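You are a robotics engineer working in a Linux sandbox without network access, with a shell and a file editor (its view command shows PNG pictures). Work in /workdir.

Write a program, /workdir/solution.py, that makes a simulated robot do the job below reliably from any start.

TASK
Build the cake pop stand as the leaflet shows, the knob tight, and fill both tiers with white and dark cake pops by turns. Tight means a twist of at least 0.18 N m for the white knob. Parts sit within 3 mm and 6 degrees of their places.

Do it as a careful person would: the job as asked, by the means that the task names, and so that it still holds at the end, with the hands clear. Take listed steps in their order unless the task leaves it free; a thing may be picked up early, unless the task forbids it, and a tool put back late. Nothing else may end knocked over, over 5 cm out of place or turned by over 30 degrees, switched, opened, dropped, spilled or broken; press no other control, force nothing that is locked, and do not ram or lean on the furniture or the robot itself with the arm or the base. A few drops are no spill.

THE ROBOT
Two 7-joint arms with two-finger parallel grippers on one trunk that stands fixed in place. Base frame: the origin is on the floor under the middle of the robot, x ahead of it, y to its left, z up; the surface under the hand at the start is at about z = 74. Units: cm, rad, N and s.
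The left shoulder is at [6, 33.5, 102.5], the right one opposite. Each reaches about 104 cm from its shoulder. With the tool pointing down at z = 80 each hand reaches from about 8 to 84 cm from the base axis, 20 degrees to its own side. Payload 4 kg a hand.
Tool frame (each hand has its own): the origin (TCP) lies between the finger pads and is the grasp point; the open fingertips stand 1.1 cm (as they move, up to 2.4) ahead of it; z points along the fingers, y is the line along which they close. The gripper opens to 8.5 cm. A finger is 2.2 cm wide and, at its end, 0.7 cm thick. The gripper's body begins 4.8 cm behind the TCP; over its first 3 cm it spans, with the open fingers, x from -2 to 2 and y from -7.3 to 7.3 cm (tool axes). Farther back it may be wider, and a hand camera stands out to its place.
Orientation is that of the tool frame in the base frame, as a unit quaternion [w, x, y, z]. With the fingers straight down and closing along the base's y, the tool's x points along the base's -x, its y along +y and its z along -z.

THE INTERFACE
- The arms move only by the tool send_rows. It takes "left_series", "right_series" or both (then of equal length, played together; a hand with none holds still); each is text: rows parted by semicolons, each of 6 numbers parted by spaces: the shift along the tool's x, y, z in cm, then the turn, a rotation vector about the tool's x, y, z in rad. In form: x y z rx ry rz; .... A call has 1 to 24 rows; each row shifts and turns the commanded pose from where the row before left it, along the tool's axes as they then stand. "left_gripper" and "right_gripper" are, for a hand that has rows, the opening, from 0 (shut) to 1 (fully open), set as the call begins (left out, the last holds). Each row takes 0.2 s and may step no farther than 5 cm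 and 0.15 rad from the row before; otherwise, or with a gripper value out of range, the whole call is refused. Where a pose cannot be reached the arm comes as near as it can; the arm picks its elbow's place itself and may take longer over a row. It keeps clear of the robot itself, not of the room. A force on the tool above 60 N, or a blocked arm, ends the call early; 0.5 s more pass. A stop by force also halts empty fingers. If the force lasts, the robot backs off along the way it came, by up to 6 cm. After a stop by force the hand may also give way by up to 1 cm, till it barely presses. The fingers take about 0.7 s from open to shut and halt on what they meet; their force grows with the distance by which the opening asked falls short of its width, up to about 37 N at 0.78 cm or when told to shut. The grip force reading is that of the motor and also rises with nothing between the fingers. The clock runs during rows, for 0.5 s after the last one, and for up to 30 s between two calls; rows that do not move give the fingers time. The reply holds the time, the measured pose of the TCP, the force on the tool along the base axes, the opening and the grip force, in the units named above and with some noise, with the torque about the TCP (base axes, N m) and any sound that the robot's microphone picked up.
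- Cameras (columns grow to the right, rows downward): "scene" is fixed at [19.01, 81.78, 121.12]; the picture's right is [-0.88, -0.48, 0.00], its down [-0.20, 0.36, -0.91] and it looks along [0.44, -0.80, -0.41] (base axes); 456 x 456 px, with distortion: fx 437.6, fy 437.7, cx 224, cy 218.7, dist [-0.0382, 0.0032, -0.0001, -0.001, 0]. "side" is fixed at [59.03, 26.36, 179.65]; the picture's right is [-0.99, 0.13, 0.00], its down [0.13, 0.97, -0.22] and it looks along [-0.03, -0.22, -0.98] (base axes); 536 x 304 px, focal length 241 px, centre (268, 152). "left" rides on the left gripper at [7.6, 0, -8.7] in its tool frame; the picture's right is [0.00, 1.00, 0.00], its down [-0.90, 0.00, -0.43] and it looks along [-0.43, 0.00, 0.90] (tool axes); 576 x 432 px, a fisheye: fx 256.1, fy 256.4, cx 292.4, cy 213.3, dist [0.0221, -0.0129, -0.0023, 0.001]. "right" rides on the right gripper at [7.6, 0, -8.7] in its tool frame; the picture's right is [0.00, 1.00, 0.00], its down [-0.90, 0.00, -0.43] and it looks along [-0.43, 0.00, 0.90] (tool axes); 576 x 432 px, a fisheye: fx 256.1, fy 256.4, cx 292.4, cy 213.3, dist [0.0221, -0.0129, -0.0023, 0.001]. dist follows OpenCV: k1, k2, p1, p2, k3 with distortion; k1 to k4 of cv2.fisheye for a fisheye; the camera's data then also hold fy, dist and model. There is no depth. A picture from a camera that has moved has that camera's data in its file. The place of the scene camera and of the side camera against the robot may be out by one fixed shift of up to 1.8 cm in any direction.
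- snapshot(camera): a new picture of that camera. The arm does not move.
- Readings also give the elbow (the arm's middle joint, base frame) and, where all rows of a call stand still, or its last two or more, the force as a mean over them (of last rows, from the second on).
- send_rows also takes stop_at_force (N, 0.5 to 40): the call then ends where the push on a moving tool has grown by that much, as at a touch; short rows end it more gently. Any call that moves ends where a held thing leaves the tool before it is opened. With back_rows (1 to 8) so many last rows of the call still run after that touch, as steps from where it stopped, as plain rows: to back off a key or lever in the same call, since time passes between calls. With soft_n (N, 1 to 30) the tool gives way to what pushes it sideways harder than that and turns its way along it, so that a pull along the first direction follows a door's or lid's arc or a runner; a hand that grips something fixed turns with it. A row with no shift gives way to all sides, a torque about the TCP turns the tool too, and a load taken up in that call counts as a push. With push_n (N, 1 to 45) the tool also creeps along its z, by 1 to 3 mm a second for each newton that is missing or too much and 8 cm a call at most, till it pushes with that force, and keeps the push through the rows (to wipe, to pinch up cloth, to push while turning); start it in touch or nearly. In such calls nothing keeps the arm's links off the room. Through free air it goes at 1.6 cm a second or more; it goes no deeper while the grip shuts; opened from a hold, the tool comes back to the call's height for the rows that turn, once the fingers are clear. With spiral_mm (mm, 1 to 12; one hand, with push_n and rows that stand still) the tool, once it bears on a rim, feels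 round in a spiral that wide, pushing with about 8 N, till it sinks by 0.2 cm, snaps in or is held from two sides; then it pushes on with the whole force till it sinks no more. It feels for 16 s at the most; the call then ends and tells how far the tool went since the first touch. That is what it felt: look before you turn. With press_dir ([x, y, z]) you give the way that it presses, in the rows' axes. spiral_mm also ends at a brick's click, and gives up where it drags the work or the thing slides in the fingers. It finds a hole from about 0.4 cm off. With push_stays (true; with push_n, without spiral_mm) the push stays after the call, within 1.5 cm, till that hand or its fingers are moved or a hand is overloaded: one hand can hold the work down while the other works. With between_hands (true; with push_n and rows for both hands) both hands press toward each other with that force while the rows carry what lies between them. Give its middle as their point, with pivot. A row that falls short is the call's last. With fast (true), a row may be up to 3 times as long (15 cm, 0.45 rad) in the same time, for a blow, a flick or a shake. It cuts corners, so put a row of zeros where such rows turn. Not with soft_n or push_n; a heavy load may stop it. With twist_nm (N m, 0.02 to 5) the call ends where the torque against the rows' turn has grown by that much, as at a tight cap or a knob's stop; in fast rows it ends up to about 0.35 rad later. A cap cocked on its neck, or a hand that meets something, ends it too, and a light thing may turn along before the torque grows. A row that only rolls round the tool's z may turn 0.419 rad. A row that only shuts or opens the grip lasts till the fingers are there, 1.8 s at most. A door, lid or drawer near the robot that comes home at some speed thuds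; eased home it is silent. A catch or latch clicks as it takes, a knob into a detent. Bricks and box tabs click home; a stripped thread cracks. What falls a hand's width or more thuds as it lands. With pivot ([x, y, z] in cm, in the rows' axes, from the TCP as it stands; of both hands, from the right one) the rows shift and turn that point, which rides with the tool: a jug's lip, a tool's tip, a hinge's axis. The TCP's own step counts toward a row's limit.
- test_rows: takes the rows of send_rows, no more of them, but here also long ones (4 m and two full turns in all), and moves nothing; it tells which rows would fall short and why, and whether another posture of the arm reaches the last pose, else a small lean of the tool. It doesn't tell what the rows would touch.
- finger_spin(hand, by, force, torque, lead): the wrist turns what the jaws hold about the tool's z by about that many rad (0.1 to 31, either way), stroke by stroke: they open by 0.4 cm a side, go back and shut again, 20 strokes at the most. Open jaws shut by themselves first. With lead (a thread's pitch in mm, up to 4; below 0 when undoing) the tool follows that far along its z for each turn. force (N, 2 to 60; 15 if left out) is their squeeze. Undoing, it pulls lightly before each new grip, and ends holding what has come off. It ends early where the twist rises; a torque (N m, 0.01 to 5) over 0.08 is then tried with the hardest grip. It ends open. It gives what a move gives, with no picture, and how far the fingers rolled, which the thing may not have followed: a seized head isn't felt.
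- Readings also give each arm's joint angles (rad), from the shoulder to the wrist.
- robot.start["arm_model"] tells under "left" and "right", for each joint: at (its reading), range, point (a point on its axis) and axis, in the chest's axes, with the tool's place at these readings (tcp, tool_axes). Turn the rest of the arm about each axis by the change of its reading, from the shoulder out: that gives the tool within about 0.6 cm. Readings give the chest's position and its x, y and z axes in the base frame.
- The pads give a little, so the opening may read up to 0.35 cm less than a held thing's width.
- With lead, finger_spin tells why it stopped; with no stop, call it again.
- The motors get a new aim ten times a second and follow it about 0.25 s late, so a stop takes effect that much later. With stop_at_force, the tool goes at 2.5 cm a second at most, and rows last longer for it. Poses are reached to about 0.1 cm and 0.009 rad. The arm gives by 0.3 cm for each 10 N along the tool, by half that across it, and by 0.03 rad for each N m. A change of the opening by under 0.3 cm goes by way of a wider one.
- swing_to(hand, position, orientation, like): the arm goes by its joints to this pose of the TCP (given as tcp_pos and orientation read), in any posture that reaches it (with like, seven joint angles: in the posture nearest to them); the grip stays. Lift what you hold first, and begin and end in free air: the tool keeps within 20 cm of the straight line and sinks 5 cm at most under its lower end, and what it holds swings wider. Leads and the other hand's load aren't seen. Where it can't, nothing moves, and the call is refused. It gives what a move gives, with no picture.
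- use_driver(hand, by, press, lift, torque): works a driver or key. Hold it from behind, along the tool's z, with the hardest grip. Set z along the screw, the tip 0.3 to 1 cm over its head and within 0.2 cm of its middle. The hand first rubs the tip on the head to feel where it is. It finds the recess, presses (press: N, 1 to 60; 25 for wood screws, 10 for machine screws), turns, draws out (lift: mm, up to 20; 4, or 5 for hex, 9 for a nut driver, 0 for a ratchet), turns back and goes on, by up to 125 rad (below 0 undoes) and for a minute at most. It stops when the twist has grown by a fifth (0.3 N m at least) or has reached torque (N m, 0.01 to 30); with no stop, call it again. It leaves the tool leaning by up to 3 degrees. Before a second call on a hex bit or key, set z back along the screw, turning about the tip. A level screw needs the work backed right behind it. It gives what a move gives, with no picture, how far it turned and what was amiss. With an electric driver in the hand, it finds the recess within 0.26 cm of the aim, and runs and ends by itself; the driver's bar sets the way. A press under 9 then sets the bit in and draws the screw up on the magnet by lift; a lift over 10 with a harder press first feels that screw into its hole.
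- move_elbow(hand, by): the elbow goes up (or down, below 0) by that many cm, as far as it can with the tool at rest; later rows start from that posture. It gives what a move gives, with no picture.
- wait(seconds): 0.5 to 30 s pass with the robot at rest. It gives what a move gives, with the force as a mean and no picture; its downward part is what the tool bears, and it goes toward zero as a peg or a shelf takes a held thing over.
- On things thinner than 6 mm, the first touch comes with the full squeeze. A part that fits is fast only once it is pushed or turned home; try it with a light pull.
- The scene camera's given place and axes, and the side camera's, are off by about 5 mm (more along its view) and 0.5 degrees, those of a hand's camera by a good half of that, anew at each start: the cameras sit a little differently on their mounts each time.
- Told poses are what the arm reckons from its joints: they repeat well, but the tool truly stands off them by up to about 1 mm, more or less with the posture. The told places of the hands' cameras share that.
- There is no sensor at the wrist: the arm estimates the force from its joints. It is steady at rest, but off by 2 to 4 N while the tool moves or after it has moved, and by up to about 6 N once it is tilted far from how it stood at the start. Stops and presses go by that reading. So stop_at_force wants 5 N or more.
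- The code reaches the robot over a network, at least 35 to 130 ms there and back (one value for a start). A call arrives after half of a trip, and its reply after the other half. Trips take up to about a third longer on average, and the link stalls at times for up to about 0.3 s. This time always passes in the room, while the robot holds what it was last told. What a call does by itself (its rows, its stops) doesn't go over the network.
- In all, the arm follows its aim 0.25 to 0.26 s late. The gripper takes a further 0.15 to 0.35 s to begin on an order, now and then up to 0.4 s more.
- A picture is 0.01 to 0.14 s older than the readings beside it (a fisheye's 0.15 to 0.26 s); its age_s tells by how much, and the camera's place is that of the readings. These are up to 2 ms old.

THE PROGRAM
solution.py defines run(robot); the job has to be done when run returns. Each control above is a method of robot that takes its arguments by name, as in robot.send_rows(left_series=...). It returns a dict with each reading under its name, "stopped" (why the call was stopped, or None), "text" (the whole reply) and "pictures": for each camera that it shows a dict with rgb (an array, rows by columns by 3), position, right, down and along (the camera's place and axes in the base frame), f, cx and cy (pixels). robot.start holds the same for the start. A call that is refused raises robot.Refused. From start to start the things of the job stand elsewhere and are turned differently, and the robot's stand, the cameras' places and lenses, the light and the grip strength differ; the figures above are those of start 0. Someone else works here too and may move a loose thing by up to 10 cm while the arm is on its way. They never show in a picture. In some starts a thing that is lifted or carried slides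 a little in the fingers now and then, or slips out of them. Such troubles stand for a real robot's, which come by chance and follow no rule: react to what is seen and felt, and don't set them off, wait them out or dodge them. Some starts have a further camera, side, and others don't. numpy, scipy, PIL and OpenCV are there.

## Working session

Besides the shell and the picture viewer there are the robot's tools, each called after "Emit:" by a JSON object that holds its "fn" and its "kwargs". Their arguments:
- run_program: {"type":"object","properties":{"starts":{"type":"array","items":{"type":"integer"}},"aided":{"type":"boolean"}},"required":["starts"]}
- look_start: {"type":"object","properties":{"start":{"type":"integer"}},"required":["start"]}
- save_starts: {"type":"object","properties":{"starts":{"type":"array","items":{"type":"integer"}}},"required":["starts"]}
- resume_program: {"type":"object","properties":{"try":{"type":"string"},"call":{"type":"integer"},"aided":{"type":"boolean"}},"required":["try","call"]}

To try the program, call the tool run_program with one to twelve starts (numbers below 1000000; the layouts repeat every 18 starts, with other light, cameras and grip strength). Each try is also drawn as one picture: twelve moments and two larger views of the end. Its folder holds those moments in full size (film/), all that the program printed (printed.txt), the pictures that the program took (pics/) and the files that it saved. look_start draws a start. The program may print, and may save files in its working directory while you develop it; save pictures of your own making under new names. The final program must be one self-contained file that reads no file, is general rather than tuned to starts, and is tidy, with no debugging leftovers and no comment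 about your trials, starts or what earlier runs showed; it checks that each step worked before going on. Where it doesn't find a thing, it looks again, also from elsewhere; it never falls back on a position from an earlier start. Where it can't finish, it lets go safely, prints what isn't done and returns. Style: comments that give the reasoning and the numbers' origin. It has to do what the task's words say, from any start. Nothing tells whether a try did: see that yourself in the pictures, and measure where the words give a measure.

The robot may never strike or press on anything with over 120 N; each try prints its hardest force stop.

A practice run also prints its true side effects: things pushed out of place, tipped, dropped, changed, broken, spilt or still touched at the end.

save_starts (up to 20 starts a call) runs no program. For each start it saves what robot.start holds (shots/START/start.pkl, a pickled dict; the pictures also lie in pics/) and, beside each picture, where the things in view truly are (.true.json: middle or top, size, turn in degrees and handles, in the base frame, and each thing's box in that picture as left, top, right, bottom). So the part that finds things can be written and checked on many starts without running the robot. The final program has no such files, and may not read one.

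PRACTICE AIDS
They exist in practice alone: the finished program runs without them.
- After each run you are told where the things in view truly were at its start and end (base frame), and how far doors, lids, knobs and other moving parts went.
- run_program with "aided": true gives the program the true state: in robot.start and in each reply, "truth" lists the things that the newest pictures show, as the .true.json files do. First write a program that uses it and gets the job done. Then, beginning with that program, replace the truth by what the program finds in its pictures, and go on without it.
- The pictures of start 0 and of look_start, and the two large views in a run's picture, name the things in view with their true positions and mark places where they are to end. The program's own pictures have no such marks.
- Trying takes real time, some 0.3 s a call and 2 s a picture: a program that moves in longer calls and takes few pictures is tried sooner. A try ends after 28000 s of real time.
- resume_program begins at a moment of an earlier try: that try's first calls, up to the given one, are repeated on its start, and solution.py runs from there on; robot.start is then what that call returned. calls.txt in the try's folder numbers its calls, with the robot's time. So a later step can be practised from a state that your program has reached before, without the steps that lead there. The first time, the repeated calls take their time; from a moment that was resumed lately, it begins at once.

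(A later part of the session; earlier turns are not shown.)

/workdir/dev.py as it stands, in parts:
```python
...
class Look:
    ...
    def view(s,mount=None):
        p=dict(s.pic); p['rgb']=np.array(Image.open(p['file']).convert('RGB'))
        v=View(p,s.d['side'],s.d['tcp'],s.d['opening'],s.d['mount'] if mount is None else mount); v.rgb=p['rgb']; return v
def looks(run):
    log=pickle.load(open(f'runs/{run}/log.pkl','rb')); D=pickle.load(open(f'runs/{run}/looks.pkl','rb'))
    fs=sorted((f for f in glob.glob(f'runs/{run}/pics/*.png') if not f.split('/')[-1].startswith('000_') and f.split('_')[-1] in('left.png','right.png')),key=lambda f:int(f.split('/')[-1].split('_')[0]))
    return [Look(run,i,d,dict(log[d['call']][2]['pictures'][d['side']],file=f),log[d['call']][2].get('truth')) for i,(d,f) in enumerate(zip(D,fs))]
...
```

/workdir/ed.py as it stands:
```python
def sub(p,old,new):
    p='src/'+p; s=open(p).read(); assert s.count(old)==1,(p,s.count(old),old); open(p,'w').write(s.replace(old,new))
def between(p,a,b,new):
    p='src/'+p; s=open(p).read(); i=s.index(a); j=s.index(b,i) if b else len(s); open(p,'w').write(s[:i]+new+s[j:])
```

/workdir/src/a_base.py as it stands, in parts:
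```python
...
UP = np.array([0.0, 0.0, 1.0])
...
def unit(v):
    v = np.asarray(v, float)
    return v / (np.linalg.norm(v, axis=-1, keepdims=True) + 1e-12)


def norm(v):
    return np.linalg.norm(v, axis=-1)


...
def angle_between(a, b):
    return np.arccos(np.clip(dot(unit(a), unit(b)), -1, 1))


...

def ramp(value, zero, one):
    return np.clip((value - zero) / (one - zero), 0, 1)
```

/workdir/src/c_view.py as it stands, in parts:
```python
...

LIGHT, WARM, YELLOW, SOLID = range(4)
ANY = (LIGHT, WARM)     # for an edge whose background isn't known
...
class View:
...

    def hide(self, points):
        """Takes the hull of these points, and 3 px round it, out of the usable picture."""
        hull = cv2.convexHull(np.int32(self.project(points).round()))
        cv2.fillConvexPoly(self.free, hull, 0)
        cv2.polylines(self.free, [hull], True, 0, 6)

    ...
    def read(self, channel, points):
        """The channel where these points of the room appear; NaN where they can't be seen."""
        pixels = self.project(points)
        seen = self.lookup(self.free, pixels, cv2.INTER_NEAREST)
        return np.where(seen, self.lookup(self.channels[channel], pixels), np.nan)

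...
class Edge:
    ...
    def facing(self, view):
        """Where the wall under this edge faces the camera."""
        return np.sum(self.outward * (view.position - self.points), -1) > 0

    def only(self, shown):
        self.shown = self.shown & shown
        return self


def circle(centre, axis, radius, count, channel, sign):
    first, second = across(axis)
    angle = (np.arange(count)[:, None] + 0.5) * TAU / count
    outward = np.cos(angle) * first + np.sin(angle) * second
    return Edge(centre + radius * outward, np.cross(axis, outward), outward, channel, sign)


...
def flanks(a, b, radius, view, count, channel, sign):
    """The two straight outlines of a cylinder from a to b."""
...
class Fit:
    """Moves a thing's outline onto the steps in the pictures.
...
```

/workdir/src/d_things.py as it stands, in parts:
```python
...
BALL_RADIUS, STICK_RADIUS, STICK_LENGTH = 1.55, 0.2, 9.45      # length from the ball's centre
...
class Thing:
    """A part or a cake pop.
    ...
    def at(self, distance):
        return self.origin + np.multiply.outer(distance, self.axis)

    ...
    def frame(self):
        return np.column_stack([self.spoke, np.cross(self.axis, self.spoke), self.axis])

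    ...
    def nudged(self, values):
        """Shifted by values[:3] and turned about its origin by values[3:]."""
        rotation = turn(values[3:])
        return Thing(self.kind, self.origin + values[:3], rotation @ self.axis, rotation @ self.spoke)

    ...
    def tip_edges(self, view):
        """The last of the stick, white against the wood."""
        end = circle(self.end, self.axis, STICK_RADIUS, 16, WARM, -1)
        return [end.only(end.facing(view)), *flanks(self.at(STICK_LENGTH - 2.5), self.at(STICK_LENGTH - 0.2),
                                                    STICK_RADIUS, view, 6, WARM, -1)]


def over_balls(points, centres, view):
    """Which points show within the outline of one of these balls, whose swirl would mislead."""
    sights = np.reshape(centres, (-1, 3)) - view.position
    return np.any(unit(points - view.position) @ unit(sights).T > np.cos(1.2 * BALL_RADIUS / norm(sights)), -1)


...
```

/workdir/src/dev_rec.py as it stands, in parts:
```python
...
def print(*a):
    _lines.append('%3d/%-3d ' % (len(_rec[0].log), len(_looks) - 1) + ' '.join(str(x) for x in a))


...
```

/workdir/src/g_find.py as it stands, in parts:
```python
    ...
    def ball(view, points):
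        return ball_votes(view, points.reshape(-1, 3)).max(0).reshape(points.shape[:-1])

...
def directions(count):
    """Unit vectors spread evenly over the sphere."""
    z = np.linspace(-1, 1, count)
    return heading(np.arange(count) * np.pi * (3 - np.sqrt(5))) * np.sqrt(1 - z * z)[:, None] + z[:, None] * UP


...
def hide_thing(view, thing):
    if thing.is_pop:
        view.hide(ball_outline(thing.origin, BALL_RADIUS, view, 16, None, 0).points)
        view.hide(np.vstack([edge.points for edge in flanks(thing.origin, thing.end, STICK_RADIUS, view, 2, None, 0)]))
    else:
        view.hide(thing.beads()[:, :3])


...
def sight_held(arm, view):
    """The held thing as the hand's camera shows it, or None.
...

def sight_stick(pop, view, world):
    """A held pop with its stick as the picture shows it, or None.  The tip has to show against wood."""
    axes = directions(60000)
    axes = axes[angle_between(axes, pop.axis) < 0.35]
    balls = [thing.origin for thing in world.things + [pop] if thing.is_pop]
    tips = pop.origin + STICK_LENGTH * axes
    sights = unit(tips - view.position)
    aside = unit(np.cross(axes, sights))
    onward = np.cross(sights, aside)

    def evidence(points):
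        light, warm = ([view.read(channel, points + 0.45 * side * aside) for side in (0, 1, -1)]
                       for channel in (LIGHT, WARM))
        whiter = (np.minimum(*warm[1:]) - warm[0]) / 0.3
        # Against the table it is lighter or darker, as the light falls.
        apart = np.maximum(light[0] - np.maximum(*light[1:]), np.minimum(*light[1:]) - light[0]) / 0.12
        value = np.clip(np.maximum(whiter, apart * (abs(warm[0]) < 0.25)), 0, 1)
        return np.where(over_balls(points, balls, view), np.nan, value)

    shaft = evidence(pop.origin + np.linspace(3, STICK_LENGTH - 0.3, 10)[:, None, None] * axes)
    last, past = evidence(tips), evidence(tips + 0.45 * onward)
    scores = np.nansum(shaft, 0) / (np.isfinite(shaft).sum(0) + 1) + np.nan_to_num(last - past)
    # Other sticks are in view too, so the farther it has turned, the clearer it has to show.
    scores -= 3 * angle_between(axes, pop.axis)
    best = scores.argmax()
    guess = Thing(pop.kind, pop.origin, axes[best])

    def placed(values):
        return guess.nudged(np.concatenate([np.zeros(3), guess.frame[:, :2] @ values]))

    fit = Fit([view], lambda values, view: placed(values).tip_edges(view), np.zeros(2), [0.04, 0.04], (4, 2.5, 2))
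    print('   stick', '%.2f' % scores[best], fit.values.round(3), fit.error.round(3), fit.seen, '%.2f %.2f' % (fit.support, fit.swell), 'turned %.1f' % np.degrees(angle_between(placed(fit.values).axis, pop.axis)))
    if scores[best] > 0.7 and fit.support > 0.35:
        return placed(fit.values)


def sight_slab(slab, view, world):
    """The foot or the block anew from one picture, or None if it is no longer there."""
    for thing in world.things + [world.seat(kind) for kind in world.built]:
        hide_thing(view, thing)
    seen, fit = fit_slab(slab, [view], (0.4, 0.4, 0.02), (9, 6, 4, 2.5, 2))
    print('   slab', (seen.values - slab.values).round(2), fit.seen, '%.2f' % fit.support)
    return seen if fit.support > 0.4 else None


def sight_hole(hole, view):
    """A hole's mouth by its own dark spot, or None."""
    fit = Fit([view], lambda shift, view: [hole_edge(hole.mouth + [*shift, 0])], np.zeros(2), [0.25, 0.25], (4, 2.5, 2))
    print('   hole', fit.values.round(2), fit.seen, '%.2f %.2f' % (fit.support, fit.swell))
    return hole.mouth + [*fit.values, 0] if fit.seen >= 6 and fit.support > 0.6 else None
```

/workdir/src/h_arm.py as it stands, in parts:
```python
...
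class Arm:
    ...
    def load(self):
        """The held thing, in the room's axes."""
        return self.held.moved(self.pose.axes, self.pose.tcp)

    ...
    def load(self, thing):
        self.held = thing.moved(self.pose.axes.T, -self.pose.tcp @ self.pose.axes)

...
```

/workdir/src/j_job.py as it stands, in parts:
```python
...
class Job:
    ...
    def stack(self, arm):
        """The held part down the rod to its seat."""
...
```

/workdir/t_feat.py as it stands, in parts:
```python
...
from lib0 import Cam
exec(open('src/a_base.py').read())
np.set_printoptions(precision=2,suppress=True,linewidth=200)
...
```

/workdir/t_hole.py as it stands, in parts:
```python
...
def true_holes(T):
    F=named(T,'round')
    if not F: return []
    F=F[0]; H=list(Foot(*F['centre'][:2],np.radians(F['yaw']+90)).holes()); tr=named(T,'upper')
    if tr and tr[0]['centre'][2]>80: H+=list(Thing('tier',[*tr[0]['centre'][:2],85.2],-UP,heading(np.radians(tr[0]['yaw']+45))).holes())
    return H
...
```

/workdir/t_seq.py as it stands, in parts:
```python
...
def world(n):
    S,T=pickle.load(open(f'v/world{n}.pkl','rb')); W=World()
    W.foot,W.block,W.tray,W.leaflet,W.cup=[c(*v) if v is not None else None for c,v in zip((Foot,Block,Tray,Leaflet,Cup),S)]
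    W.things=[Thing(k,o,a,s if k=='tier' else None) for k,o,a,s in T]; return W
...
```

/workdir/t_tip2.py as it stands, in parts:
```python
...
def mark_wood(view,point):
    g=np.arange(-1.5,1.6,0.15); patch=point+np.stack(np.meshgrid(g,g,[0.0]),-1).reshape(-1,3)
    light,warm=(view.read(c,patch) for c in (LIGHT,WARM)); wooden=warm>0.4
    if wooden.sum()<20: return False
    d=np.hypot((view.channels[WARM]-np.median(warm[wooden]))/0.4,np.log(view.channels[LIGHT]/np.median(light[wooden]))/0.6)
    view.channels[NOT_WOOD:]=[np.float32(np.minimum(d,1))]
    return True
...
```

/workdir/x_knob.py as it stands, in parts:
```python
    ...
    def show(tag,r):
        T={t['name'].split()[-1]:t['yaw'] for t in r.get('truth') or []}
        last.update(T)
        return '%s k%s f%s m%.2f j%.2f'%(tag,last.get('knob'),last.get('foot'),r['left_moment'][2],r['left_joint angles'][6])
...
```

```bash
cd /workdir; sed -n 1,330p src/g_find.py
```

```text
# ------------------------------------------------------------------ finding things

CELL = 0.25
GRID = np.stack(np.meshgrid(np.arange(28, 100, CELL), np.arange(-52, 68, CELL), [0.0], indexing='ij'), -1)[:, :, 0]


def trust(view, points):
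    """Near and steep views count most."""
    sight = view.position - points
    distance = norm(sight)
    return ramp(sight[..., 2] / distance, 0.4, 0.9) * np.minimum(25 / distance, 1.2) ** 2


def fuse(views, points, score):
    """The mean over the views of score(view, points), which is NaN where a view can't tell."""
    total, weights = 0.0, 0.15      # a lone poor view is not believed
    for view in views:
        value = score(view, points)
        weight = trust(view, points) * np.isfinite(value)
        total, weights = total + weight * np.nan_to_num(value), weights + weight
    return total / weights


def woodiness(view, points):
    return ramp(view.read(WARM, points), 0.2, 0.45)


def best_patch(plan, depth_inside, band, yaws=(0.0,)):
    """Where a shape best fits the plan: high within `band` of its border, low just outside.

    depth_inside(x, y) tells how far inside the shape a point lies.  Returns score, x, y, yaw.
    """
    x, y = np.mgrid[-18:18 + CELL:CELL, -18:18 + CELL:CELL]
    found = []
    for yaw in yaws:
        depth = depth_inside(x * np.cos(yaw) + y * np.sin(yaw), y * np.cos(yaw) - x * np.sin(yaw))
        inside, outside = (depth > 0.1) & (depth < band), (depth < -0.2) & (depth > -0.3 - min(band, 1))
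        score = cv2.filter2D(np.float32(plan), -1, np.float32(inside / inside.sum() - outside / outside.sum()))
        cell = np.unravel_index(score.argmax(), score.shape)
        found.append((score[cell], *GRID[cell][:2], yaw))
    return max(found)


def best_rectangle(plan, half, band):
    return best_patch(plan, lambda x, y: np.minimum(half[0] - abs(x), half[1] - abs(y)), band,
                      np.radians(np.arange(-90, 90, 3)))


def best_disc(plan, radius):
    return best_patch(plan, lambda x, y: radius - np.hypot(x, y), radius)[:3]


def hole_pattern_yaw(views, centre, ring, count):
    """The bearing of one of `count` holes that are spread evenly round a centre: each is dark, or has a pop in it."""
    yaws = np.radians(np.arange(0, 360 / count, 1.0))
    spokes = heading(yaws[:, None] + np.arange(count) * TAU / count)

    def darkness(view, points):
        round_it = (view.read(LIGHT, points - 0.7 * spokes) + view.read(LIGHT, points + 0.7 * spokes)) / 2
        return 1 - view.read(LIGHT, points) / round_it

    def ball(view, points):
        return ball_votes(view, points.reshape(-1, 3)).max(0).reshape(points.shape[:-1])

    mouths = centre + ring * spokes
    balls = fuse(views, mouths + (STICK_LENGTH - HOLE_DEPTH) * UP, ball)
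    return yaws[np.maximum(fuse(views, mouths, darkness), balls).sum(1).argmax()]


def near_views(views, point, count=5):
    """The views that show a point best."""
    merits = [trust(view, point) * view.sees(point + 1.5 * heading(np.arange(6) * TAU / 6)).mean() for view in views]
    return [views[i] for i in np.argsort(merits)[::-1][:count] if merits[i] > 0.03]


def find_wood(views):
    """The foot, the drying block, the loose tier and the leaflet; None for what isn't seen."""
    plan = fuse(views, GRID + (FOOT_TOP + 0.4) * UP, woodiness)
    foot = block = tier = leaflet = None
    score, x, y = best_disc(plan, FOOT_RADIUS)
    if score > 0.5:
        centre = np.array([x, y, FOOT_TOP])
        near = near_views(views, centre)
        yaw = wrap(hole_pattern_yaw(near, centre, FOOT_HOLE_RING, 6) - np.pi / 2, TAU / 6)
        foot, _ = fit_slab(Foot(x, y, yaw), near)
        plan[norm(GRID - foot.middle) < FOOT_RADIUS + 1] = 0
    score, *place = best_rectangle(plan, BLOCK_HALF, 9)
    if score > 0.4:
        block, _ = fit_slab(Block(*place), near_views(views, np.array([*place[:2], BLOCK_TOP])))
        plan[np.all(abs(block.local(GRID)) < BLOCK_HALF + 1, -1)] = 0
    score, x, y = best_disc(plan, TIER_RADIUS)
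    if score > 0.55:
        tier = Thing('tier', [x, y, TABLE + 0.2 + PARTS['tier'][1]])
        near = near_views(views, tier.origin)
        tier.spoke = heading(hole_pattern_yaw(near, tier.at(HUB_HEIGHT), TIER_HOLE_RING, 4))
        tier, _ = fit_thing(tier, near, [0.5, 0.5, 0.3, 1e-4, 1e-4, 0.05])
        plan[norm(GRID - at_height(tier.origin, 0)) < TIER_RADIUS + 1] = 0
    # The two brown pictures of the leaflet's lowest row are 20 cm apart, and at this
    # height they lie 1.9 cm behind its lower edge.
    score, x, y, yaw = best_patch(plan, lambda x, y: 2.8 - np.hypot(1.4 * x, abs(y) - 10), 3,
                                  np.radians(np.arange(-24, 25, 3)))
    if score > 0.35:
        leaflet = Leaflet(x - 1.9 * np.cos(yaw), y - 1.9 * np.sin(yaw), yaw)
        leaflet, _ = fit_slab(leaflet, near_views(views, leaflet.printed(0, 5)), (0.7, 0.7, 0.05), (9, 6, 4, 2.5))
    return foot, block, tier, leaflet


def find_tray(views):
    """The tray, by its dark rim; the wooden things have dark edges too, and are left out."""
    points = GRID + (TRAY_RIM - 0.3) * UP
    wood = ndimage.binary_dilation(fuse(views, points, woodiness) > 0.3, iterations=5)
    plan = fuse(views, points, lambda view, points: 1 - view.read(LIGHT, points))
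    ridge = np.clip(ndimage.white_tophat(plan, 7), 0, 0.15) / 0.15
    score, *place = best_rectangle(ridge * ~wood, TRAY_HALF, 0.6)
    if score > 0.15:
        return fit_slab(Tray(*place), near_views(views, np.array([*place[:2], TRAY_FLOOR])), reaches=(4, 2.5, 2))[0]


def find_cup(views):
    """The cup is the one blue thing: blue from its unglazed foot up to its rim."""
    def blueness(view, points):
        return np.fmin(*(ramp(view.read(WARM, points + z * UP), -0.06, -0.14) for z in (TABLE + 3, CUP_TOP - 0.3)))

    score, x, y = best_disc(fuse(views, GRID, blueness), CUP_RADIUS)
    if score > 0.1:
        near = near_views(views, np.array([x, y, CUP_TOP - 4]), 3)
        return fit_slab(Cup(x, y, 0.0), near, (2, 2, 1e-3), (20, 12, 6, 3))[0]


def peaks(score, least, count, gap=2.0):
    """The places of the highest local maxima in a plan."""
    tops = np.argwhere((score == ndimage.maximum_filter(score, int(2 * gap / CELL))) & (score > least))
    return [GRID[tuple(cell)] for cell in sorted(tops, key=lambda cell: -score[tuple(cell)])[:count]]


def bright_disc(view, points, radius):
    """How well a plan shows a white disc that is brighter than its surroundings on every side."""
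    light = view.read(LIGHT, points)
    steps = []
    for way in heading(np.arange(12) * TAU / 12)[:, :2] / CELL:
        inner, outer = (np.roll(light, np.int32(np.round(-way * r)), (0, 1)) for r in (radius - 0.5, radius + 0.5))
        steps.append(np.clip(np.log(inner / outer) / 0.15, -1, 1))
    colour = ndimage.gaussian_filter(view.read(WARM, points), 2, truncate=2)
    return np.mean(steps, 0) * ramp(abs(colour), 0.13, 0.07)


BALL_SIZES = np.geomspace(7, 36, 10)        # radii in pixels


def ball_maps(view):
    """For white and for dark, and for each of BALL_SIZES: how much each pixel looks like a ball's middle."""
    light, warm, yellow, _ = view.channels
    cream = ramp(warm, 0.04, 0.10) * ramp(warm, 0.42, 0.28) * ramp(light, 0.35, 0.5)
    # A dark ball is taken together with its white swirl.
    brown = ramp(light, 0.58, 0.42) * ramp(warm, 0.1, 0.2) * ramp(yellow, 0.09, 0.03)
    brown = cv2.morphologyEx(np.float32(brown), cv2.MORPH_CLOSE, disc_kernel(7))
    maps = np.zeros((2, len(BALL_SIZES)) + view.size, np.float32)
    for i, size in enumerate(BALL_SIZES):
        reach = int(1.5 * size)
        distance = np.hypot(*np.mgrid[-reach:reach + 1, -reach:reach + 1]) / size
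        inside, ring = distance < 0.95, (distance > 1.15) & (distance < 1.5)
        kernel = np.float32(inside / inside.sum() - ring / ring.sum())
        shows = cv2.filter2D(np.float32(view.free), -1, np.float32(inside / inside.sum())) > 0.85
        for j, plane in enumerate((cream * (1 - brown), brown)):
            maps[j, i] = np.where(shows, cv2.filter2D(np.float32(plane * view.free), -1, kernel), np.nan)
    return maps


def ball_votes(view, points):
    """Both colours' scores for a ball at each point; NaN out of view."""
    if view.ball_maps is None:
        view.ball_maps = np.float16(ball_maps(view))
    column, row = np.int32(view.project(points).round()).T
    size = view.focal[0] * BALL_RADIUS / norm(points - view.position)
    level = np.int32(np.interp(size, BALL_SIZES, np.arange(len(BALL_SIZES))).round())
    return np.float32(view.ball_maps[:, level, row.clip(0, view.size[0] - 1), column.clip(0, view.size[1] - 1)])


def find_balls(views, world, count):
    """Up to `count` balls of each colour, as (colour, centre, score).

    A ball has to show at the same place in the room, and in the right size, from two
    sides.  Once it is found, the pixels it covers no longer vote, so that rays through two
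    different balls can't make up a third.
    """
    layers = []
    for z in np.arange(TABLE + BALL_RADIUS, TIER_TOP + STICK_LENGTH, 0.7):
        points = GRID[::2, ::2].reshape(-1, 3) + z * UP
        liked = sum(np.nan_to_num(ball_votes(view, points)).max(0) > 0.25 for view in views)
        layers.append(points[liked >= 2])
    points = np.concatenate(layers)
    # A ball is clear of the fixtures, and only over the foot and the block can it be high up.
    holders = [slab.gap(points * [1, 1, 0] + TABLE * UP) for slab in (world.foot, world.block) if slab]
    upheld = (points[:, 2] < BLOCK_TOP + 2.5 * BALL_RADIUS) | (np.min(holders, 0) < 1.5)
    points = points[upheld & (world.room(points) > BALL_RADIUS - 0.7)]
    votes = np.array([ball_votes(view, points) for view in views])
    weights = np.array([trust(view, points) + 0.05 for view in views]) * np.isfinite(votes[:, 0])
    votes, wanted, balls = np.nan_to_num(votes), np.array([count, count]), []
    while wanted.any() and len(points):
        score = np.sum(votes * weights[:, None], 0) / (weights.sum(0) + 0.5)
        score *= (np.sum((votes > 0.25) & (weights[:, None] > 0), 0) >= 2) & (wanted[:, None] > 0)
        colour, best = np.unravel_index(score.argmax(), score.shape)
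        if score[colour, best] < 0.17:
            break
        centre = points[best]
        balls.append((COLOURS[colour], centre, score[colour, best]))
        wanted[colour] -= 1
        weights[:, norm(points - centre) < 2.3] = 0
        for i, view in enumerate(views):
            sight = centre - view.position
            weights[i, angle_between(points - view.position, sight) < 1.2 * BALL_RADIUS / norm(sight)] = 0
    return balls


def directions(count):
    """Unit vectors spread evenly over the sphere."""
    z = np.linspace(-1, 1, count)
    return heading(np.arange(count) * np.pi * (3 - np.sqrt(5))) * np.sqrt(1 - z * z)[:, None] + z[:, None] * UP


def stick_scores(views, world, centre, axes, balls):
    """For each axis, how well a thin white line runs that way from a ball."""
    points = centre + np.linspace(2.1, STICK_LENGTH - 0.3, 12)[:, None] * axes[:, None]

    def ridge(view, points):
        aside = 0.5 * unit(np.cross(axes[:, None], points - view.position))
        light, warm = ([view.read(channel, points + side * aside) for side in (0, 1, -1)] for channel in (LIGHT, WARM))
        brighter = np.log(light[0] / np.maximum(*light[1:]))
        whiter = np.minimum(*warm[1:]) - warm[0]
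        value = np.clip(np.maximum(brighter / 0.08, whiter / 0.15), -0.3, 1)
        return np.where(over_balls(points, balls, view) | world.hides(view, points), np.nan, value)

    return fuse(views, points, ridge).mean(1)


def find_stick(views, world, centre, balls):
    """The axis of the stick on a loose ball, and its score."""
    axes = directions(12000)
    gaps = world.room(centre + np.linspace(2, STICK_LENGTH, 9)[:, None] * axes[:, None]).min(1)
    # A loose stick goes through nothing, and rests on something.  It points up only where
    # it leans on the foot or the block, and then by 45 degrees at most.
    possible = (gaps > -0.2) & (axes[:, 2] < 0.7)
    axes, afloat = axes[possible], ramp(abs(gaps[possible] - STICK_RADIUS), 0, 2.0) ** 0.5
    scores = stick_scores(views, world, centre, axes, balls) * (1 - 0.4 * afloat)
    return axes[scores.argmax()], scores.max()


def fit_ball(colour, centre, views, spread=(0.4, 0.4, 0.4), reaches=(6, 4, 2.5, 2)):
    return Fit(views, lambda origin, view: Thing(colour, origin).ball_edges(view), centre, spread, reaches)


def find_pops(views, world):
    """The cake pops, five of each colour at most."""
    balls = []
    for colour, centre, score in find_balls(views, world, 7):
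        fit = fit_ball(colour, centre, near_views(views, centre))
        # Patches of print or shade can pass for a ball's colour, but have no round outline.
        if fit.support > 0.4:
            balls.append((score * fit.support, Thing(colour, fit.values)))
    balls = [ball for _, ball in sorted(balls, key=lambda pair: -pair[0])]
    balls = [ball for colour in COLOURS for ball in [ball for ball in balls if ball.kind == colour][:5]]
    pops = []
    for ball in balls:
        hole, near = world.hole_of(ball), near_views(views, ball.origin)
        if hole:
            # A ball's height shows less well than the hole's depth tells it.
            centre = at_height(ball.origin, hole.ball[2]) if ball.origin[2] < hole.ball[2] + 0.5 else ball.origin
            pops.append(Thing(ball.kind, centre, hole.mouth - hole.depth * UP - centre))
            continue
        # Shade under a ball makes it seem up to 0.4 cm higher than it lies.
        lying = at_height(ball.origin, world.floor(ball.origin) + BALL_RADIUS)
        if norm(lying - ball.origin) < 0.55:
            ball.origin = fit_ball(ball.kind, lying, near, (0.3, 0.3, 1e-3), (3, 2)).values
        axis, _ = find_stick(near, world, ball.origin, [other.origin for other in balls])
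        pops.append(Thing(ball.kind, ball.origin, axis))
    return pops


def still_stands(pop, views):
    """Whether any one near view shows a ball of the pop's colour where it stood."""
    points = pop.origin + np.vstack([np.zeros(3), 0.4 * heading(np.arange(6) * TAU / 6)])
    return any(np.any(ball_votes(view, points)[COLOURS.index(pop.kind)] > 0.55) for view in near_views(views, pop.origin))


def resting_poses(kind, place, world):
    """How a small part may rest at a place."""
    length = PARTS[kind][1]
    return [Thing(kind, at_height(place, world.floor(at_height(place, BLOCK_TOP + 1)) + length))]


def find_part(kind, views, world):
    """The column, the collar or the knob; None if it isn't seen."""
    radius, length = PARTS[kind]

    def likeness(view, points):
        if kind == 'collar':
            return ndimage.gaussian_filter(ramp(view.read(YELLOW, points), 0.2, 0.45), 3, truncate=2)
        return bright_disc(view, points, radius - 0.25 * (kind == 'knob'))

    found = []
    for place in peaks(fuse(views, GRID + (TABLE + 0.2 + length) * UP, likeness), 0.2, 4):
        near = near_views(views, at_height(place, TABLE + length))
        for guess in resting_poses(kind, place, world):
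            thing, fit = fit_thing(guess, near, [0.4, 0.4] + [1e-3] * 4)
            found.append((fit.support, thing))
    # The column passes for the knob with a support of up to 0.5, but is found first.
    found = [(support, thing) for support, thing in found
             if support > 0.45 and all(other.gap(thing.at(length / 2)) > 0.5 for other in world.obstacles()[1:])]
    return max(found, key=lambda pair: pair[0])[1] if found else None


def find_on_rod(kind, views, world):
    """A part that sits on the rod, or None."""
    guess = world.seat(kind)
    near = near_views(views, guess.origin)
    if kind == 'tier':
        guess.spoke = heading(hole_pattern_yaw(near, guess.at(HUB_HEIGHT), TIER_HOLE_RING, 4))
    thing, fit = fit_thing(guess, near, [0.1, 0.1, 0.4, 1e-3, 1e-3, 0.02], (9, 6, 4, 2.5, 2))
    print('   on rod', kind, fit.values.round(2), fit.seen, '%.2f' % fit.support)
    return thing if fit.support > 0.5 else None


# ------------------------------------------------------------------ second looks

def hide_thing(view, thing):
    if thing.is_pop:
        view.hide(ball_outline(thing.origin, BALL_RADIUS, view, 16, None, 0).points)
        view.hide(np.vstack([edge.points for edge in flanks(thing.origin, thing.end, STICK_RADIUS, view, 2, None, 0)]))
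```

```bash
cd /workdir; cat t_mock.py; cat ed.py
```

```text
"""Job logic with perfect sight and a kinematic robot."""
from dev import *
import dev, builtins, traceback
G=dev.__dict__
class Mock:
    class Refused(Exception): pass
    def __init__(s):
        s.p={'left':Pose([42,17,108.],DOWN),'right':Pose([49,-22,105.],DOWN)}; s.o={'left':8.5,'right':8.5}; s.t=0; s.job=None; s.start=s.reply(); s.worst=0
    def reply(s,**k):
        r=dict(stopped=None,text='',t=s.t)
        for h,p in s.p.items():
            r.update({h+'_tcp_pos':p.tcp.copy(),h+'_orientation':np.roll(Rotation.from_matrix(p.axes).as_quat(),1),h+'_grip_width':s.o[h],h+"_joint angles":EASY_JOINTS,h+'_wrist_force':[0,0,0],h+'_moment':[0,0,0]})
        r.update(k); return r
    def swing_to(s,hand,position,orientation,like):
        s.p[hand]=Pose(position,Rotation.from_quat(np.roll(orientation,-1)).as_matrix()); s.t+=7; return s.reply()
    def finger_spin(s,hand,by,**k):
        s.t+=50; return s.reply(**{'fingers rolled':12,'stopped':'tight' if s.job.wound>25 else None})
    def send_rows(s,**k):
        for h in s.p:
            if h+'_series' not in k: continue
            rows=np.array([[float(x) for x in r.split()] for r in k[h+'_series'].split(';')]); assert len(rows)<=24 and norm(rows[:,:3]).max()<=5 and norm(rows[:,3:5]).max()<=.15 and abs(rows[:,5]).max()<=.419
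            s.t+=.7+.2*len(rows); arm=s.job.arms[h=='right']
            for r in rows:
                p=s.p[h]; pv=np.array(k.get('pivot',[0,0,0.])); R=turn(r[3:]); s.p[h]=Pose(p.tcp+p.axes@(r[:3]+pv-R@pv),p.axes@R)
                w,ro,be,tw=arm.posture(s.p[h]); 
                if norm(w-arm.shoulder)>72 or abs(tw)>2.95 or be>2.0 or abs(ro)>2.5: s.bad.add('%s st%.0f r%.1f b%.1f t%.1f'%(h[0],norm(w-arm.shoulder),ro,be,tw))
            if h+'_gripper' in k:
                g=k[h+'_gripper']; assert 0<=g<=1; s.o[h]=g*8.5 if g else s.width.get(h,0)
        return s.reply(stopped='torque' if 'twist_nm' in k else None)
class V:
    def __init__(s,arm): s.position=arm.pose.to_room(CAMERA_PLACE[None])[0]
def load_world(n,W):
    sl,th=pickle.load(open('v/world%d.pkl'%n,'rb'))
    W.foot,W.block,W.tray,W.leaflet,W.cup=[None if v is None else c(*v) for c,v in zip((Foot,Block,Tray,Leaflet,Cup),sl)]; W.things=[Thing(*t) for t in th]
def survey(s):
    s.look_round()
    if not s.world.foot: load_world(s.n,s.world); s.prepare(s.world)
    s.surveyed=True
_reach,_feel=Job.reach,Arm.feel
def reach(s,m): s.robot.width={m.arm.side:m.width}; return _reach(s,m)
def sink(s,arm,floor,slack): arm.follow([arm.pose.shifted((floor-arm.load.end[2])*UP)],.4); return 0
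Job.survey,Job.reach,Job.sink,Job.calibrate=survey,reach,sink,lambda *a:0
Arm.look=lambda s:V(s); Arm.feel=lambda s,p,f,pace=.4:pace==.15 or _feel(s,p,f,pace) or f==6
Job.measure_twist=lambda *a:.35
G.update(resight=lambda t,v,w:Thing(t.kind,t.origin,t.axis,t.spoke),sight_held=lambda a,v:a.load,sight_stick=lambda p,v,w:p,sight_slab=lambda s,v,w:s,sight_hole=lambda h,v:h.mouth,hide_thing=lambda *a:0)
def mock(n,prepare=lambda w:0,verbose=False):
    out=[]; G['print']=lambda *a:out.append(' '.join(map(str,a)))
    r=Mock(); r.bad=set(); r.width={}; j=r.job=Job(r); j.n=n; j.prepare=prepare; t0=time.time()
    try: j.work(); j.finish()
    except Exception: out.append(traceback.format_exc())
    mv=[o for o in out if ' -> ' in o]
    print(n,'moves',len(mv),'t %.0f cpu %.0f'%(r.t,time.time()-t0),[o for o in out if o[0]!=' ' and ' -> ' not in o],sorted(r.bad)[::max(1,len(r.bad)//3)],flush=True)
    if verbose: print('\n'.join(o for o in out if o[0]!=' '))
if __name__=='__main__':
    for n in sys.argv[1:]:
        if n!='v': mock(int(n),verbose='v' in sys.argv)
def sub(p,old,new):
    p='src/'+p; s=open(p).read(); assert s.count(old)==1,(p,s.count(old),old); open(p,'w').write(s.replace(old,new))
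def between(p,a,b,new):
    p='src/'+p; s=open(p).read(); i=s.index(a); j=s.index(b,i) if b else len(s); open(p,'w').write(s[:i]+new+s[j:])
```

```bash
cd /workdir; cat > /tmp/e1.py <<'E'
from ed import *
sub('c_view.py',"LIGHT, WARM, YELLOW, SOLID = range(4)","LIGHT, WARM, YELLOW, SOLID, NOT_WOOD = range(5)")
sub('c_view.py','''    def hide(self, points):''','''    def mark_wood(self, point):
        """Makes NOT_WOOD: 0 where it looks like the wood round a point, 1 where it clearly doesn't."""
        light, warm = (self.read(channel, point + level_patch(1.5, 0.15)) for channel in (LIGHT, WARM))
        wooden = warm > 0.4
        if wooden.sum() < 20:
            return False
        unlike = np.hypot((self.channels[WARM] - np.median(warm[wooden])) / 0.4,
                          np.log(self.channels[LIGHT] / np.median(light[wooden])) / 0.6)
        self.channels[NOT_WOOD:] = [np.float32(np.minimum(unlike, 1))]
        return True

    def hide(self, points):''')
sub('a_base.py','''def ramp(''','''def level_patch(half, step):
    """A level square grid of points round the origin."""
    steps = np.arange(-half, half + step / 2, step)
    return np.stack(np.meshgrid(steps, steps, [0.0]), -1)[:, :, 0]


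def ramp(''')
sub('d_things.py','''        """The last of the stick, white against the wood."""
        end = circle(self.end, self.axis, STICK_RADIUS, 16, WARM, -1)
        return [end.only(end.facing(view)), *flanks(self.at(STICK_LENGTH - 2.5), self.at(STICK_LENGTH - 0.2),
                                                    STICK_RADIUS, view, 6, WARM, -1)]''','''        """The last of the stick.  It is white, but near the wood it lies in the shade of its own ball."""
        end = circle(self.end, self.axis, STICK_RADIUS, 16, NOT_WOOD, 1)
        return [end.only(end.facing(view)), *flanks(self.at(STICK_LENGTH - 2.5), self.at(STICK_LENGTH - 0.2),
                                                    STICK_RADIUS, view, 6, NOT_WOOD, 1)]''')
between('g_find.py','def sight_stick','def sight_slab','''def sight_stick(pop, view, world):
    """A held pop with its stick as the picture shows it, or None.  The tip has to show against wood."""
    if not view.mark_wood(pop.end):
        return None
    axes = directions(120000)
    axes = axes[angle_between(axes, pop.axis) < 0.35]
    balls = [thing.origin for thing in world.things + [pop] if thing.is_pop]
    tips = pop.origin + STICK_LENGTH * axes
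    sights = unit(tips - view.position)
    aside = unit(np.cross(axes, sights))
    onward = np.cross(sights, aside)

    points = pop.origin + np.linspace(3, STICK_LENGTH - 0.3, 10)[:, None, None] * axes
    light, warm = ([view.read(channel, points + 0.45 * side * aside) for side in (0, 1, -1)] for channel in (LIGHT, WARM))
    whiter = (np.minimum(*warm[1:]) - warm[0]) / 0.3
    # Against the table the shaft is lighter or darker, as the light falls.
    apart = np.maximum(light[0] - np.maximum(*light[1:]), np.minimum(*light[1:]) - light[0]) / 0.12
    evidence = np.clip(np.maximum(whiter, apart * (abs(warm[0]) < 0.25)), 0, 1)
    evidence[over_balls(points, balls, view)] = np.nan
    shaft = np.nansum(evidence, 0) / (np.isfinite(evidence).sum(0) + 1)

    # The stick ends where there is wood all round it.
    last = [tips - distance * onward for distance in (0, 0.2, 0.4)]
    past = [tips + 0.42 * (np.cos(angle) * onward + np.sin(angle) * aside) for angle in (-1.4, -0.7, 0, 0, 0.7, 1.4)]
    ending = np.nan_to_num(view.read(NOT_WOOD, np.array(last)).mean(0) - view.read(NOT_WOOD, np.array(past)).mean(0))

    # Other sticks are in view too, so the farther it has turned, the clearer it has to show.
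    best = np.argmax(shaft + ending - 2 * angle_between(axes, pop.axis))
    guess = Thing(pop.kind, pop.origin, axes[best])

    def placed(values):
        return guess.nudged(np.concatenate([np.zeros(3), guess.frame[:, :2] @ values]))

    fit = Fit([view], lambda values, view: placed(values).tip_edges(view), np.zeros(2), [0.03, 0.03], (3, 2.5, 2))
    print('   stick', '%.2f %.2f' % (shaft[best], ending[best]), fit.values.round(3), fit.seen, '%.2f %.2f' % (fit.support, fit.swell), 'turned %.1f' % np.degrees(angle_between(placed(fit.values).axis, pop.axis)))
    if shaft[best] > 0.35 and ending[best] > 0.4 and fit.support > 0.55:
        return placed(fit.values)


''')
between('g_find.py','def sight_hole',None,'''def sight_hole(hole, view):
    """A hole's mouth by the middle of its dark spot, or None.  The dark begins 0.15 cm down, under the countersink."""
    shifts = level_patch(1.0, 0.04)
    light = view.read(LIGHT, hole.mouth - 0.15 * UP + shifts)
    if np.isfinite(light).mean() < 0.4:
        return None
    shade = np.nan_to_num(1 - light / np.nanmedian(light))
    smooth = ndimage.gaussian_filter(shade, 2.5)
    darkest = np.unravel_index(np.argmax(smooth - 0.1 * norm(shifts) ** 2), smooth.shape)
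    spot = norm(shifts - shifts[darkest])
    weights = np.maximum(shade - 0.55 * smooth[darkest], 0) * (spot < 0.45)
    if smooth[darkest] > 0.25 and np.isfinite(light[spot < 0.25]).all():
        print('   hole', np.average(shifts.reshape(-1, 3), 0, weights.ravel()).round(2), '%.2f' % smooth[darkest])
        return hole.mouth + np.average(shifts.reshape(-1, 3), 0, weights.ravel())
''')
E
python /tmp/e1.py 2>&1 || PYTHONPATH=. python /tmp/e1.py; cat > t_tip4.py <<'E'
from t_hole import *
o=[]; dev.__dict__['print']=lambda *a:o.append(' '.join(map(str,a)))
A=np.load('v/tips.npy'); C={}; n=0; holes=[]
for s,i,d,sc,*_ in A:
    run='017_start%d'%s
    if run not in C: C={run:looks(run)}
    l=C[run][int(i)]; v=l.view(); q=sight_held(l.arm,v) or l.arm.load; o.clear(); p=sight_stick(q,v,l.world)
    if sc<1.3 or not p: P('%d:%d'%(s,i),bool(p),o[0][9:19] if o else '',o[0][-22:] if o else '',end=' | '); n+=1; (n%3==0) and P()
    h=min(l.world.holes(),key=lambda h:norm(h.mouth-q.end)); hide_thing(v,p or q); m=sight_hole(h,v); H=true_holes(l.truth or [])
    if H and h.owner!='block':
        t=min(H,key=lambda x:norm(x-h.mouth)); a=unit((v.position-t)*[1,1,0]); holes.append([np.nan]*2 if m is None else [(m-t)@a,(m-t)@np.cross(UP,a)])
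holes=np.array(holes); P('\n',np.isnan(holes[:,0]).sum(),np.nanmean(holes,0),np.nanstd(holes,0),np.sort(np.nan_to_num(norm(holes)))[-8:])
E
OMP_NUM_THREADS=1 python t_tip4.py
```

```text
63:69 False 0.80 0.69   0.39 -0.07 turned 3.4 | 63:91 False 0.31 0.26  0 0.20 0.03 turned 6.0 | 63:134 False 0.19 0.78  0 0.45 0.03 turned 5.5 | 
63:156 False 0.21 0.51  0 0.26 0.02 turned 0.9 | 63:157 False 0.18 0.82   0.45 -0.06 turned 5.9 | 63:158 False 0.05 0.84   0.63 -0.10 turned 5.1 | 
64:87 True 0.62 0.45  0 1.00 0.01 turned 1.3 | 64:92 True 0.87 0.53  0 1.00 0.10 turned 2.9 | 64:93 True 0.83 0.40  0 0.80 0.22 turned 2.5 | 
64:94 True 0.82 0.47  0 0.82 0.09 turned 1.7 | 64:95 False 0.83 0.39  0 0.85 0.27 turned 1.3 | 64:167 False 0.00 0.57  0 0.60 0.12 turned 1.1 | 
66:65 True 0.76 0.47  9 0.89 0.03 turned 0.8 | 66:70 True 0.46 0.41  0 1.00 0.02 turned 0.8 | 66:139 False 0.00 0.33  0 0.55 0.29 turned 5.3 | 
67:49 True 0.83 0.48  0 0.94 0.02 turned 3.8 | 67:50 False 0.80 0.40  0 0.84 0.30 turned 4.1 | 67:51 True 0.75 0.40  8 0.83 0.26 turned 5.1 | 
67:52 False 0.80 0.27  0 0.86 0.13 turned 0.3 | 69:56 True 0.82 0.44  0 0.90 0.16 turned 2.4 | 69:68 False 0.75 0.36  0 0.89 0.33 turned 4.5 | 
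69:69 False 0.61 0.28   0.90 -0.17 turned 2.6 | 69:70 False 0.61 0.29  0 0.65 0.32 turned 0.7 | 69:71 False 0.29 0.47   0.95 -0.22 turned 1.7 | 
70:100 True 0.78 0.59  9 1.00 0.07 turned 0.5 | 70:123 False 0.00 0.59  0.32 -0.02 turned 16.0 | 72:55 True 0.83 0.42  0 0.84 0.61 turned 6.6 | 
73:54 True 0.53 0.69   0.80 -0.06 turned 1.0 | 74:43 False 0.28 0.74   0.40 0.05 turned 11.4 | 74:80 True 0.78 0.50  0 1.00 0.08 turned 5.1 | 
74:81 False 0.84 0.40  9 0.84 0.34 turned 2.1 | 74:82 False 0.86 0.30  9 0.71 0.20 turned 1.2 | 74:83 False 0.80 0.32  9 0.92 0.29 turned 0.8 | 
75:66 True 0.86 0.48   0.89 -0.09 turned 4.4 | 75:67 True 0.83 0.41  9 0.86 0.05 turned 3.0 | 75:68 True 0.86 0.44   0.84 -0.11 turned 2.7 | 
75:69 True 0.83 0.44  9 0.68 0.21 turned 3.4 | 
 16 [0.01 0.04] [0.14 0.09] [0.31 0.32 0.32 0.32 0.34 0.34 0.35 1.09]
```

```bash
cd /workdir; grep -l move_elbow runs/*/calls.txt | head; python - <<'E'
import pickle,numpy as np
np.set_printoptions(precision=2,suppress=True,linewidth=200)
for s in (73,72):
  log=pickle.load(open(f'runs/017_start{s}/log.pkl','rb'))
  k=[i for i,l in enumerate(log) if l[0]=='finger_spin']
  side=log[k[0]][1]['hand']; o='left' if side=='right' else 'right'
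  print(side,log[k[0]][2][o+'_elbow'],log[k[0]][2][o+'_tcp_pos'])
  last=None
  for i in range(k[0]-22,k[-1]+60):
    n,kw,r=log[i]; s=kw.get(side+'_series','').split(';'); e=np.array(r[side+'_elbow'])
    if last is None or np.linalg.norm(e-last)>1.5: print(i,n[:6],len(s),s[0][-9:],np.array(r[side+'_joint angles']),e)
    last=e
E
```

```text
left [29.02, -6.71, 125.91] [54.44, 11.35, 79.21]
113 send_r 1  [ 0.17  0.23  0.82  1.66 -0.17  1.33  0.69] [ 15.92  32.09 143.4 ]
116 send_r 21 1 0.02229 [ 0.59  0.87  0.55  1.   -0.42  1.37  0.16] [ 33.21  15.49 129.39]Traceback (most recent call last):
  File "<stdin>", line 10, in <module>
KeyError: 'left_elbow'
```

```bash
cd /workdir; python - <<'E'
import pickle,numpy as np
np.set_printoptions(precision=2,suppress=True,linewidth=200)
for s in (73,72):
  log=pickle.load(open(f'runs/017_start{s}/log.pkl','rb'))
  k=[i for i,l in enumerate(log) if l[0]=='finger_spin']
  side=log[k[0]][1]['hand']; o='left' if side=='right' else 'right'
  print(side,log[k[0]][2][o+'_elbow'],log[k[0]][2][o+'_tcp_pos'])
  last=None
  for i in range(k[0]-22,k[-1]+60):
    n,kw,r=log[i]
    if side+'_elbow' not in r: continue
    s=kw.get(side+'_series','').split(';'); e=np.array(r[side+'_elbow'])
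    if last is None or np.linalg.norm(e-last)>1.5: print(i,n[:6],len(s),s[0][-9:],np.array(r[side+'_joint angles']),e)
    last=e
E
```

```text
left [29.02, -6.71, 125.91] [54.44, 11.35, 79.21]
113 send_r 1  [ 0.17  0.23  0.82  1.66 -0.17  1.33  0.69] [ 15.92  32.09 143.4 ]
116 send_r 21 1 0.02229 [ 0.59  0.87  0.55  1.   -0.42  1.37  0.16] [ 33.21  15.49 129.39]
122 send_r 17 0 0.13823 [ 0.35  0.86 -0.04  1.    0.04  1.28  2.25] [ 36.1   22.59 130.01]
127 send_r 22  -0.00000 [ 0.53  0.83  0.43  0.9  -0.31  1.47  0.06] [ 33.19  17.79 130.8 ]
135 finger 1  [ 0.16  0.9  -0.48  1.    0.39  1.31  2.26] [ 38.51  28.3  128.79]
137 finger 1  [ 0.37  0.86  0.01  1.   -0.    1.28 -0.08] [ 35.8   21.99 130.  ]
148 send_r 3  -0.32000 [ 0.56  0.88  0.46  1.02 -0.36  1.32 -0.3 ] [ 33.89  16.3  129.2 ]
159 send_r 5  -0.31800 [ 0.76  1.01  1.05  1.03 -0.83  1.49 -0.7 ] [ 32.58   8.69 124.21]
161 send_r 7 0 0.33333 [ 0.55  0.88  0.43  1.02 -0.33  1.31 -0.08] [ 34.01  16.61 129.21]
163 send_r 4  -0.30233 [ 0.76  1.    1.02  1.03 -0.81  1.47 -0.76] [ 32.61   9.03 124.59]
165 send_r 7 0 0.33333 [ 0.61  0.9   0.58  1.02 -0.45  1.34 -0.32] [ 33.49  14.48 128.39]
167 send_r 3  -0.33500 [ 0.76  1.01  1.03  1.03 -0.81  1.48 -0.81] [ 32.7    8.9  124.41]
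169 send_r 7 0 0.33333 [ 0.18  0.9  -0.45  1.    0.37  1.31  0.54] [ 38.4   27.59 128.81]
171 send_r 5  -0.38475 [ 0.67  0.93  0.73  1.02 -0.57  1.38 -0.48] [ 33.19  12.6  127.29]
173 send_r 7 0 0.33333 [ 0.6   0.9   0.56  1.01 -0.44  1.34 -0.31] [ 33.68  14.78 128.39]
175 send_r 3  -0.33950 [ 0.76  1.01  1.05  1.02 -0.82  1.48 -0.81] [ 32.59   8.7  124.21]
177 send_r 7 0 0.33333 [ 0.72  0.97  0.9   1.01 -0.7   1.43 -0.66] [ 32.89  10.5  125.71]
188 send_r 3  -0.32000 [ 0.76  1.01  1.03  1.02 -0.81  1.48 -0.45] [ 32.59   8.8  124.29]
193 send_r 7 0 0.00000 [ 0.73  0.96  1.02  0.91 -0.76  1.58 -0.35] [ 32.61  10.39 126.  ]
194 send_r 2 0 0.34600 [ 0.67  0.9   0.78  0.92 -0.57  1.51 -0.09] [ 32.61  13.01 128.21]
left [28.41, -2.5, 120.99] [50.93, 10.08, 79.21]
113 send_r 1  [-0.38  0.19  0.14  1.63 -0.03  1.32  0.53] [ 13.3   36.49 143.81]
116 send_r 23 1 0.03734 [ 0.42  0.8  -0.15  1.08  0.12  1.28 -0.03] [ 33.71  21.31 131.89]
122 send_r 17 0 0.13823 [ 0.19  0.9  -0.68  1.11  0.54  1.29  2.06] [ 38.1   27.6  129.09]
127 send_r 22 0 0.00000 [ 0.4   0.76 -0.17  1.    0.11  1.39 -0.03] [ 32.78  22.08 133.  ]
135 finger 1  [ 0.19  0.9  -0.68  1.09  0.53  1.32  2.31] [ 38.3   27.49 128.91]
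136 finger 1  [ 0.25  0.88 -0.53  1.07  0.41  1.31  1.82] [ 37.39  25.59 129.5 ]
137 finger 1  [ 0.43  0.82 -0.1   1.07  0.07  1.26  0.18] [ 34.21  20.7  131.09]
139 send_r 3  -0.33800 [ 0.66  0.84  0.41  1.09 -0.33  1.3  -0.26] [ 31.11  14.21 130.52]
148 send_r 3  -0.32000 [ 0.8   0.9   0.76  1.1  -0.59  1.37 -0.11] [ 29.49   9.69 128.4 ]
159 send_r 5  -0.36525 [ 0.81  0.91  0.79  1.1  -0.61  1.38 -0.91] [ 29.4    9.18 128.11]
161 send_r 7 0 0.33333 [ 0.18  0.93 -0.71  1.06  0.55  1.35  0.39] [ 38.92  27.71 128.1 ]
163 send_r 5  -0.34850 [ 0.61  0.83  0.3   1.09 -0.24  1.28 -0.53] [ 31.7   15.49 130.9 ]
165 send_r 7 0 0.33333 [ 0.07  1.08 -1.16  1.05  0.93  1.51  0.81] [ 42.79  31.5  122.79]
167 send_r 6  -0.36400 [ 0.6   0.82  0.26  1.08 -0.21  1.28 -0.37] [ 31.89  15.97 131.  ]
169 send_r 7 0 0.33333 [ 0.05  1.09 -1.2   1.05  0.95  1.53  0.99] [ 43.1   31.89 122.29]
171 send_r 6  -0.39800 [ 0.59  0.82  0.26  1.09 -0.21  1.28 -0.36] [ 32.    16.1  130.99]
173 send_r 7 0 0.33333 [ 0.05  1.09 -1.2   1.06  0.96  1.53  0.99] [ 43.09  32.01 122.31]
175 send_r 6  -0.39900 [ 0.6   0.82  0.26  1.09 -0.21  1.27 -0.35] [ 31.9  16.1 131. ]
177 send_r 7 0 0.33333 [ 0.47  0.82 -0.01  1.08 -0.    1.26 -0.12] [ 33.7   19.49 131.21]
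179 send_r 2  -0.37800 [ 0.61  0.83  0.29  1.09 -0.22  1.28 -0.37] [ 31.7   15.61 130.89]
188 send_r 3  -0.32000 [ 0.76  0.87  0.64  1.1  -0.49  1.34 -0.21] [ 29.99  11.2  129.32]
```

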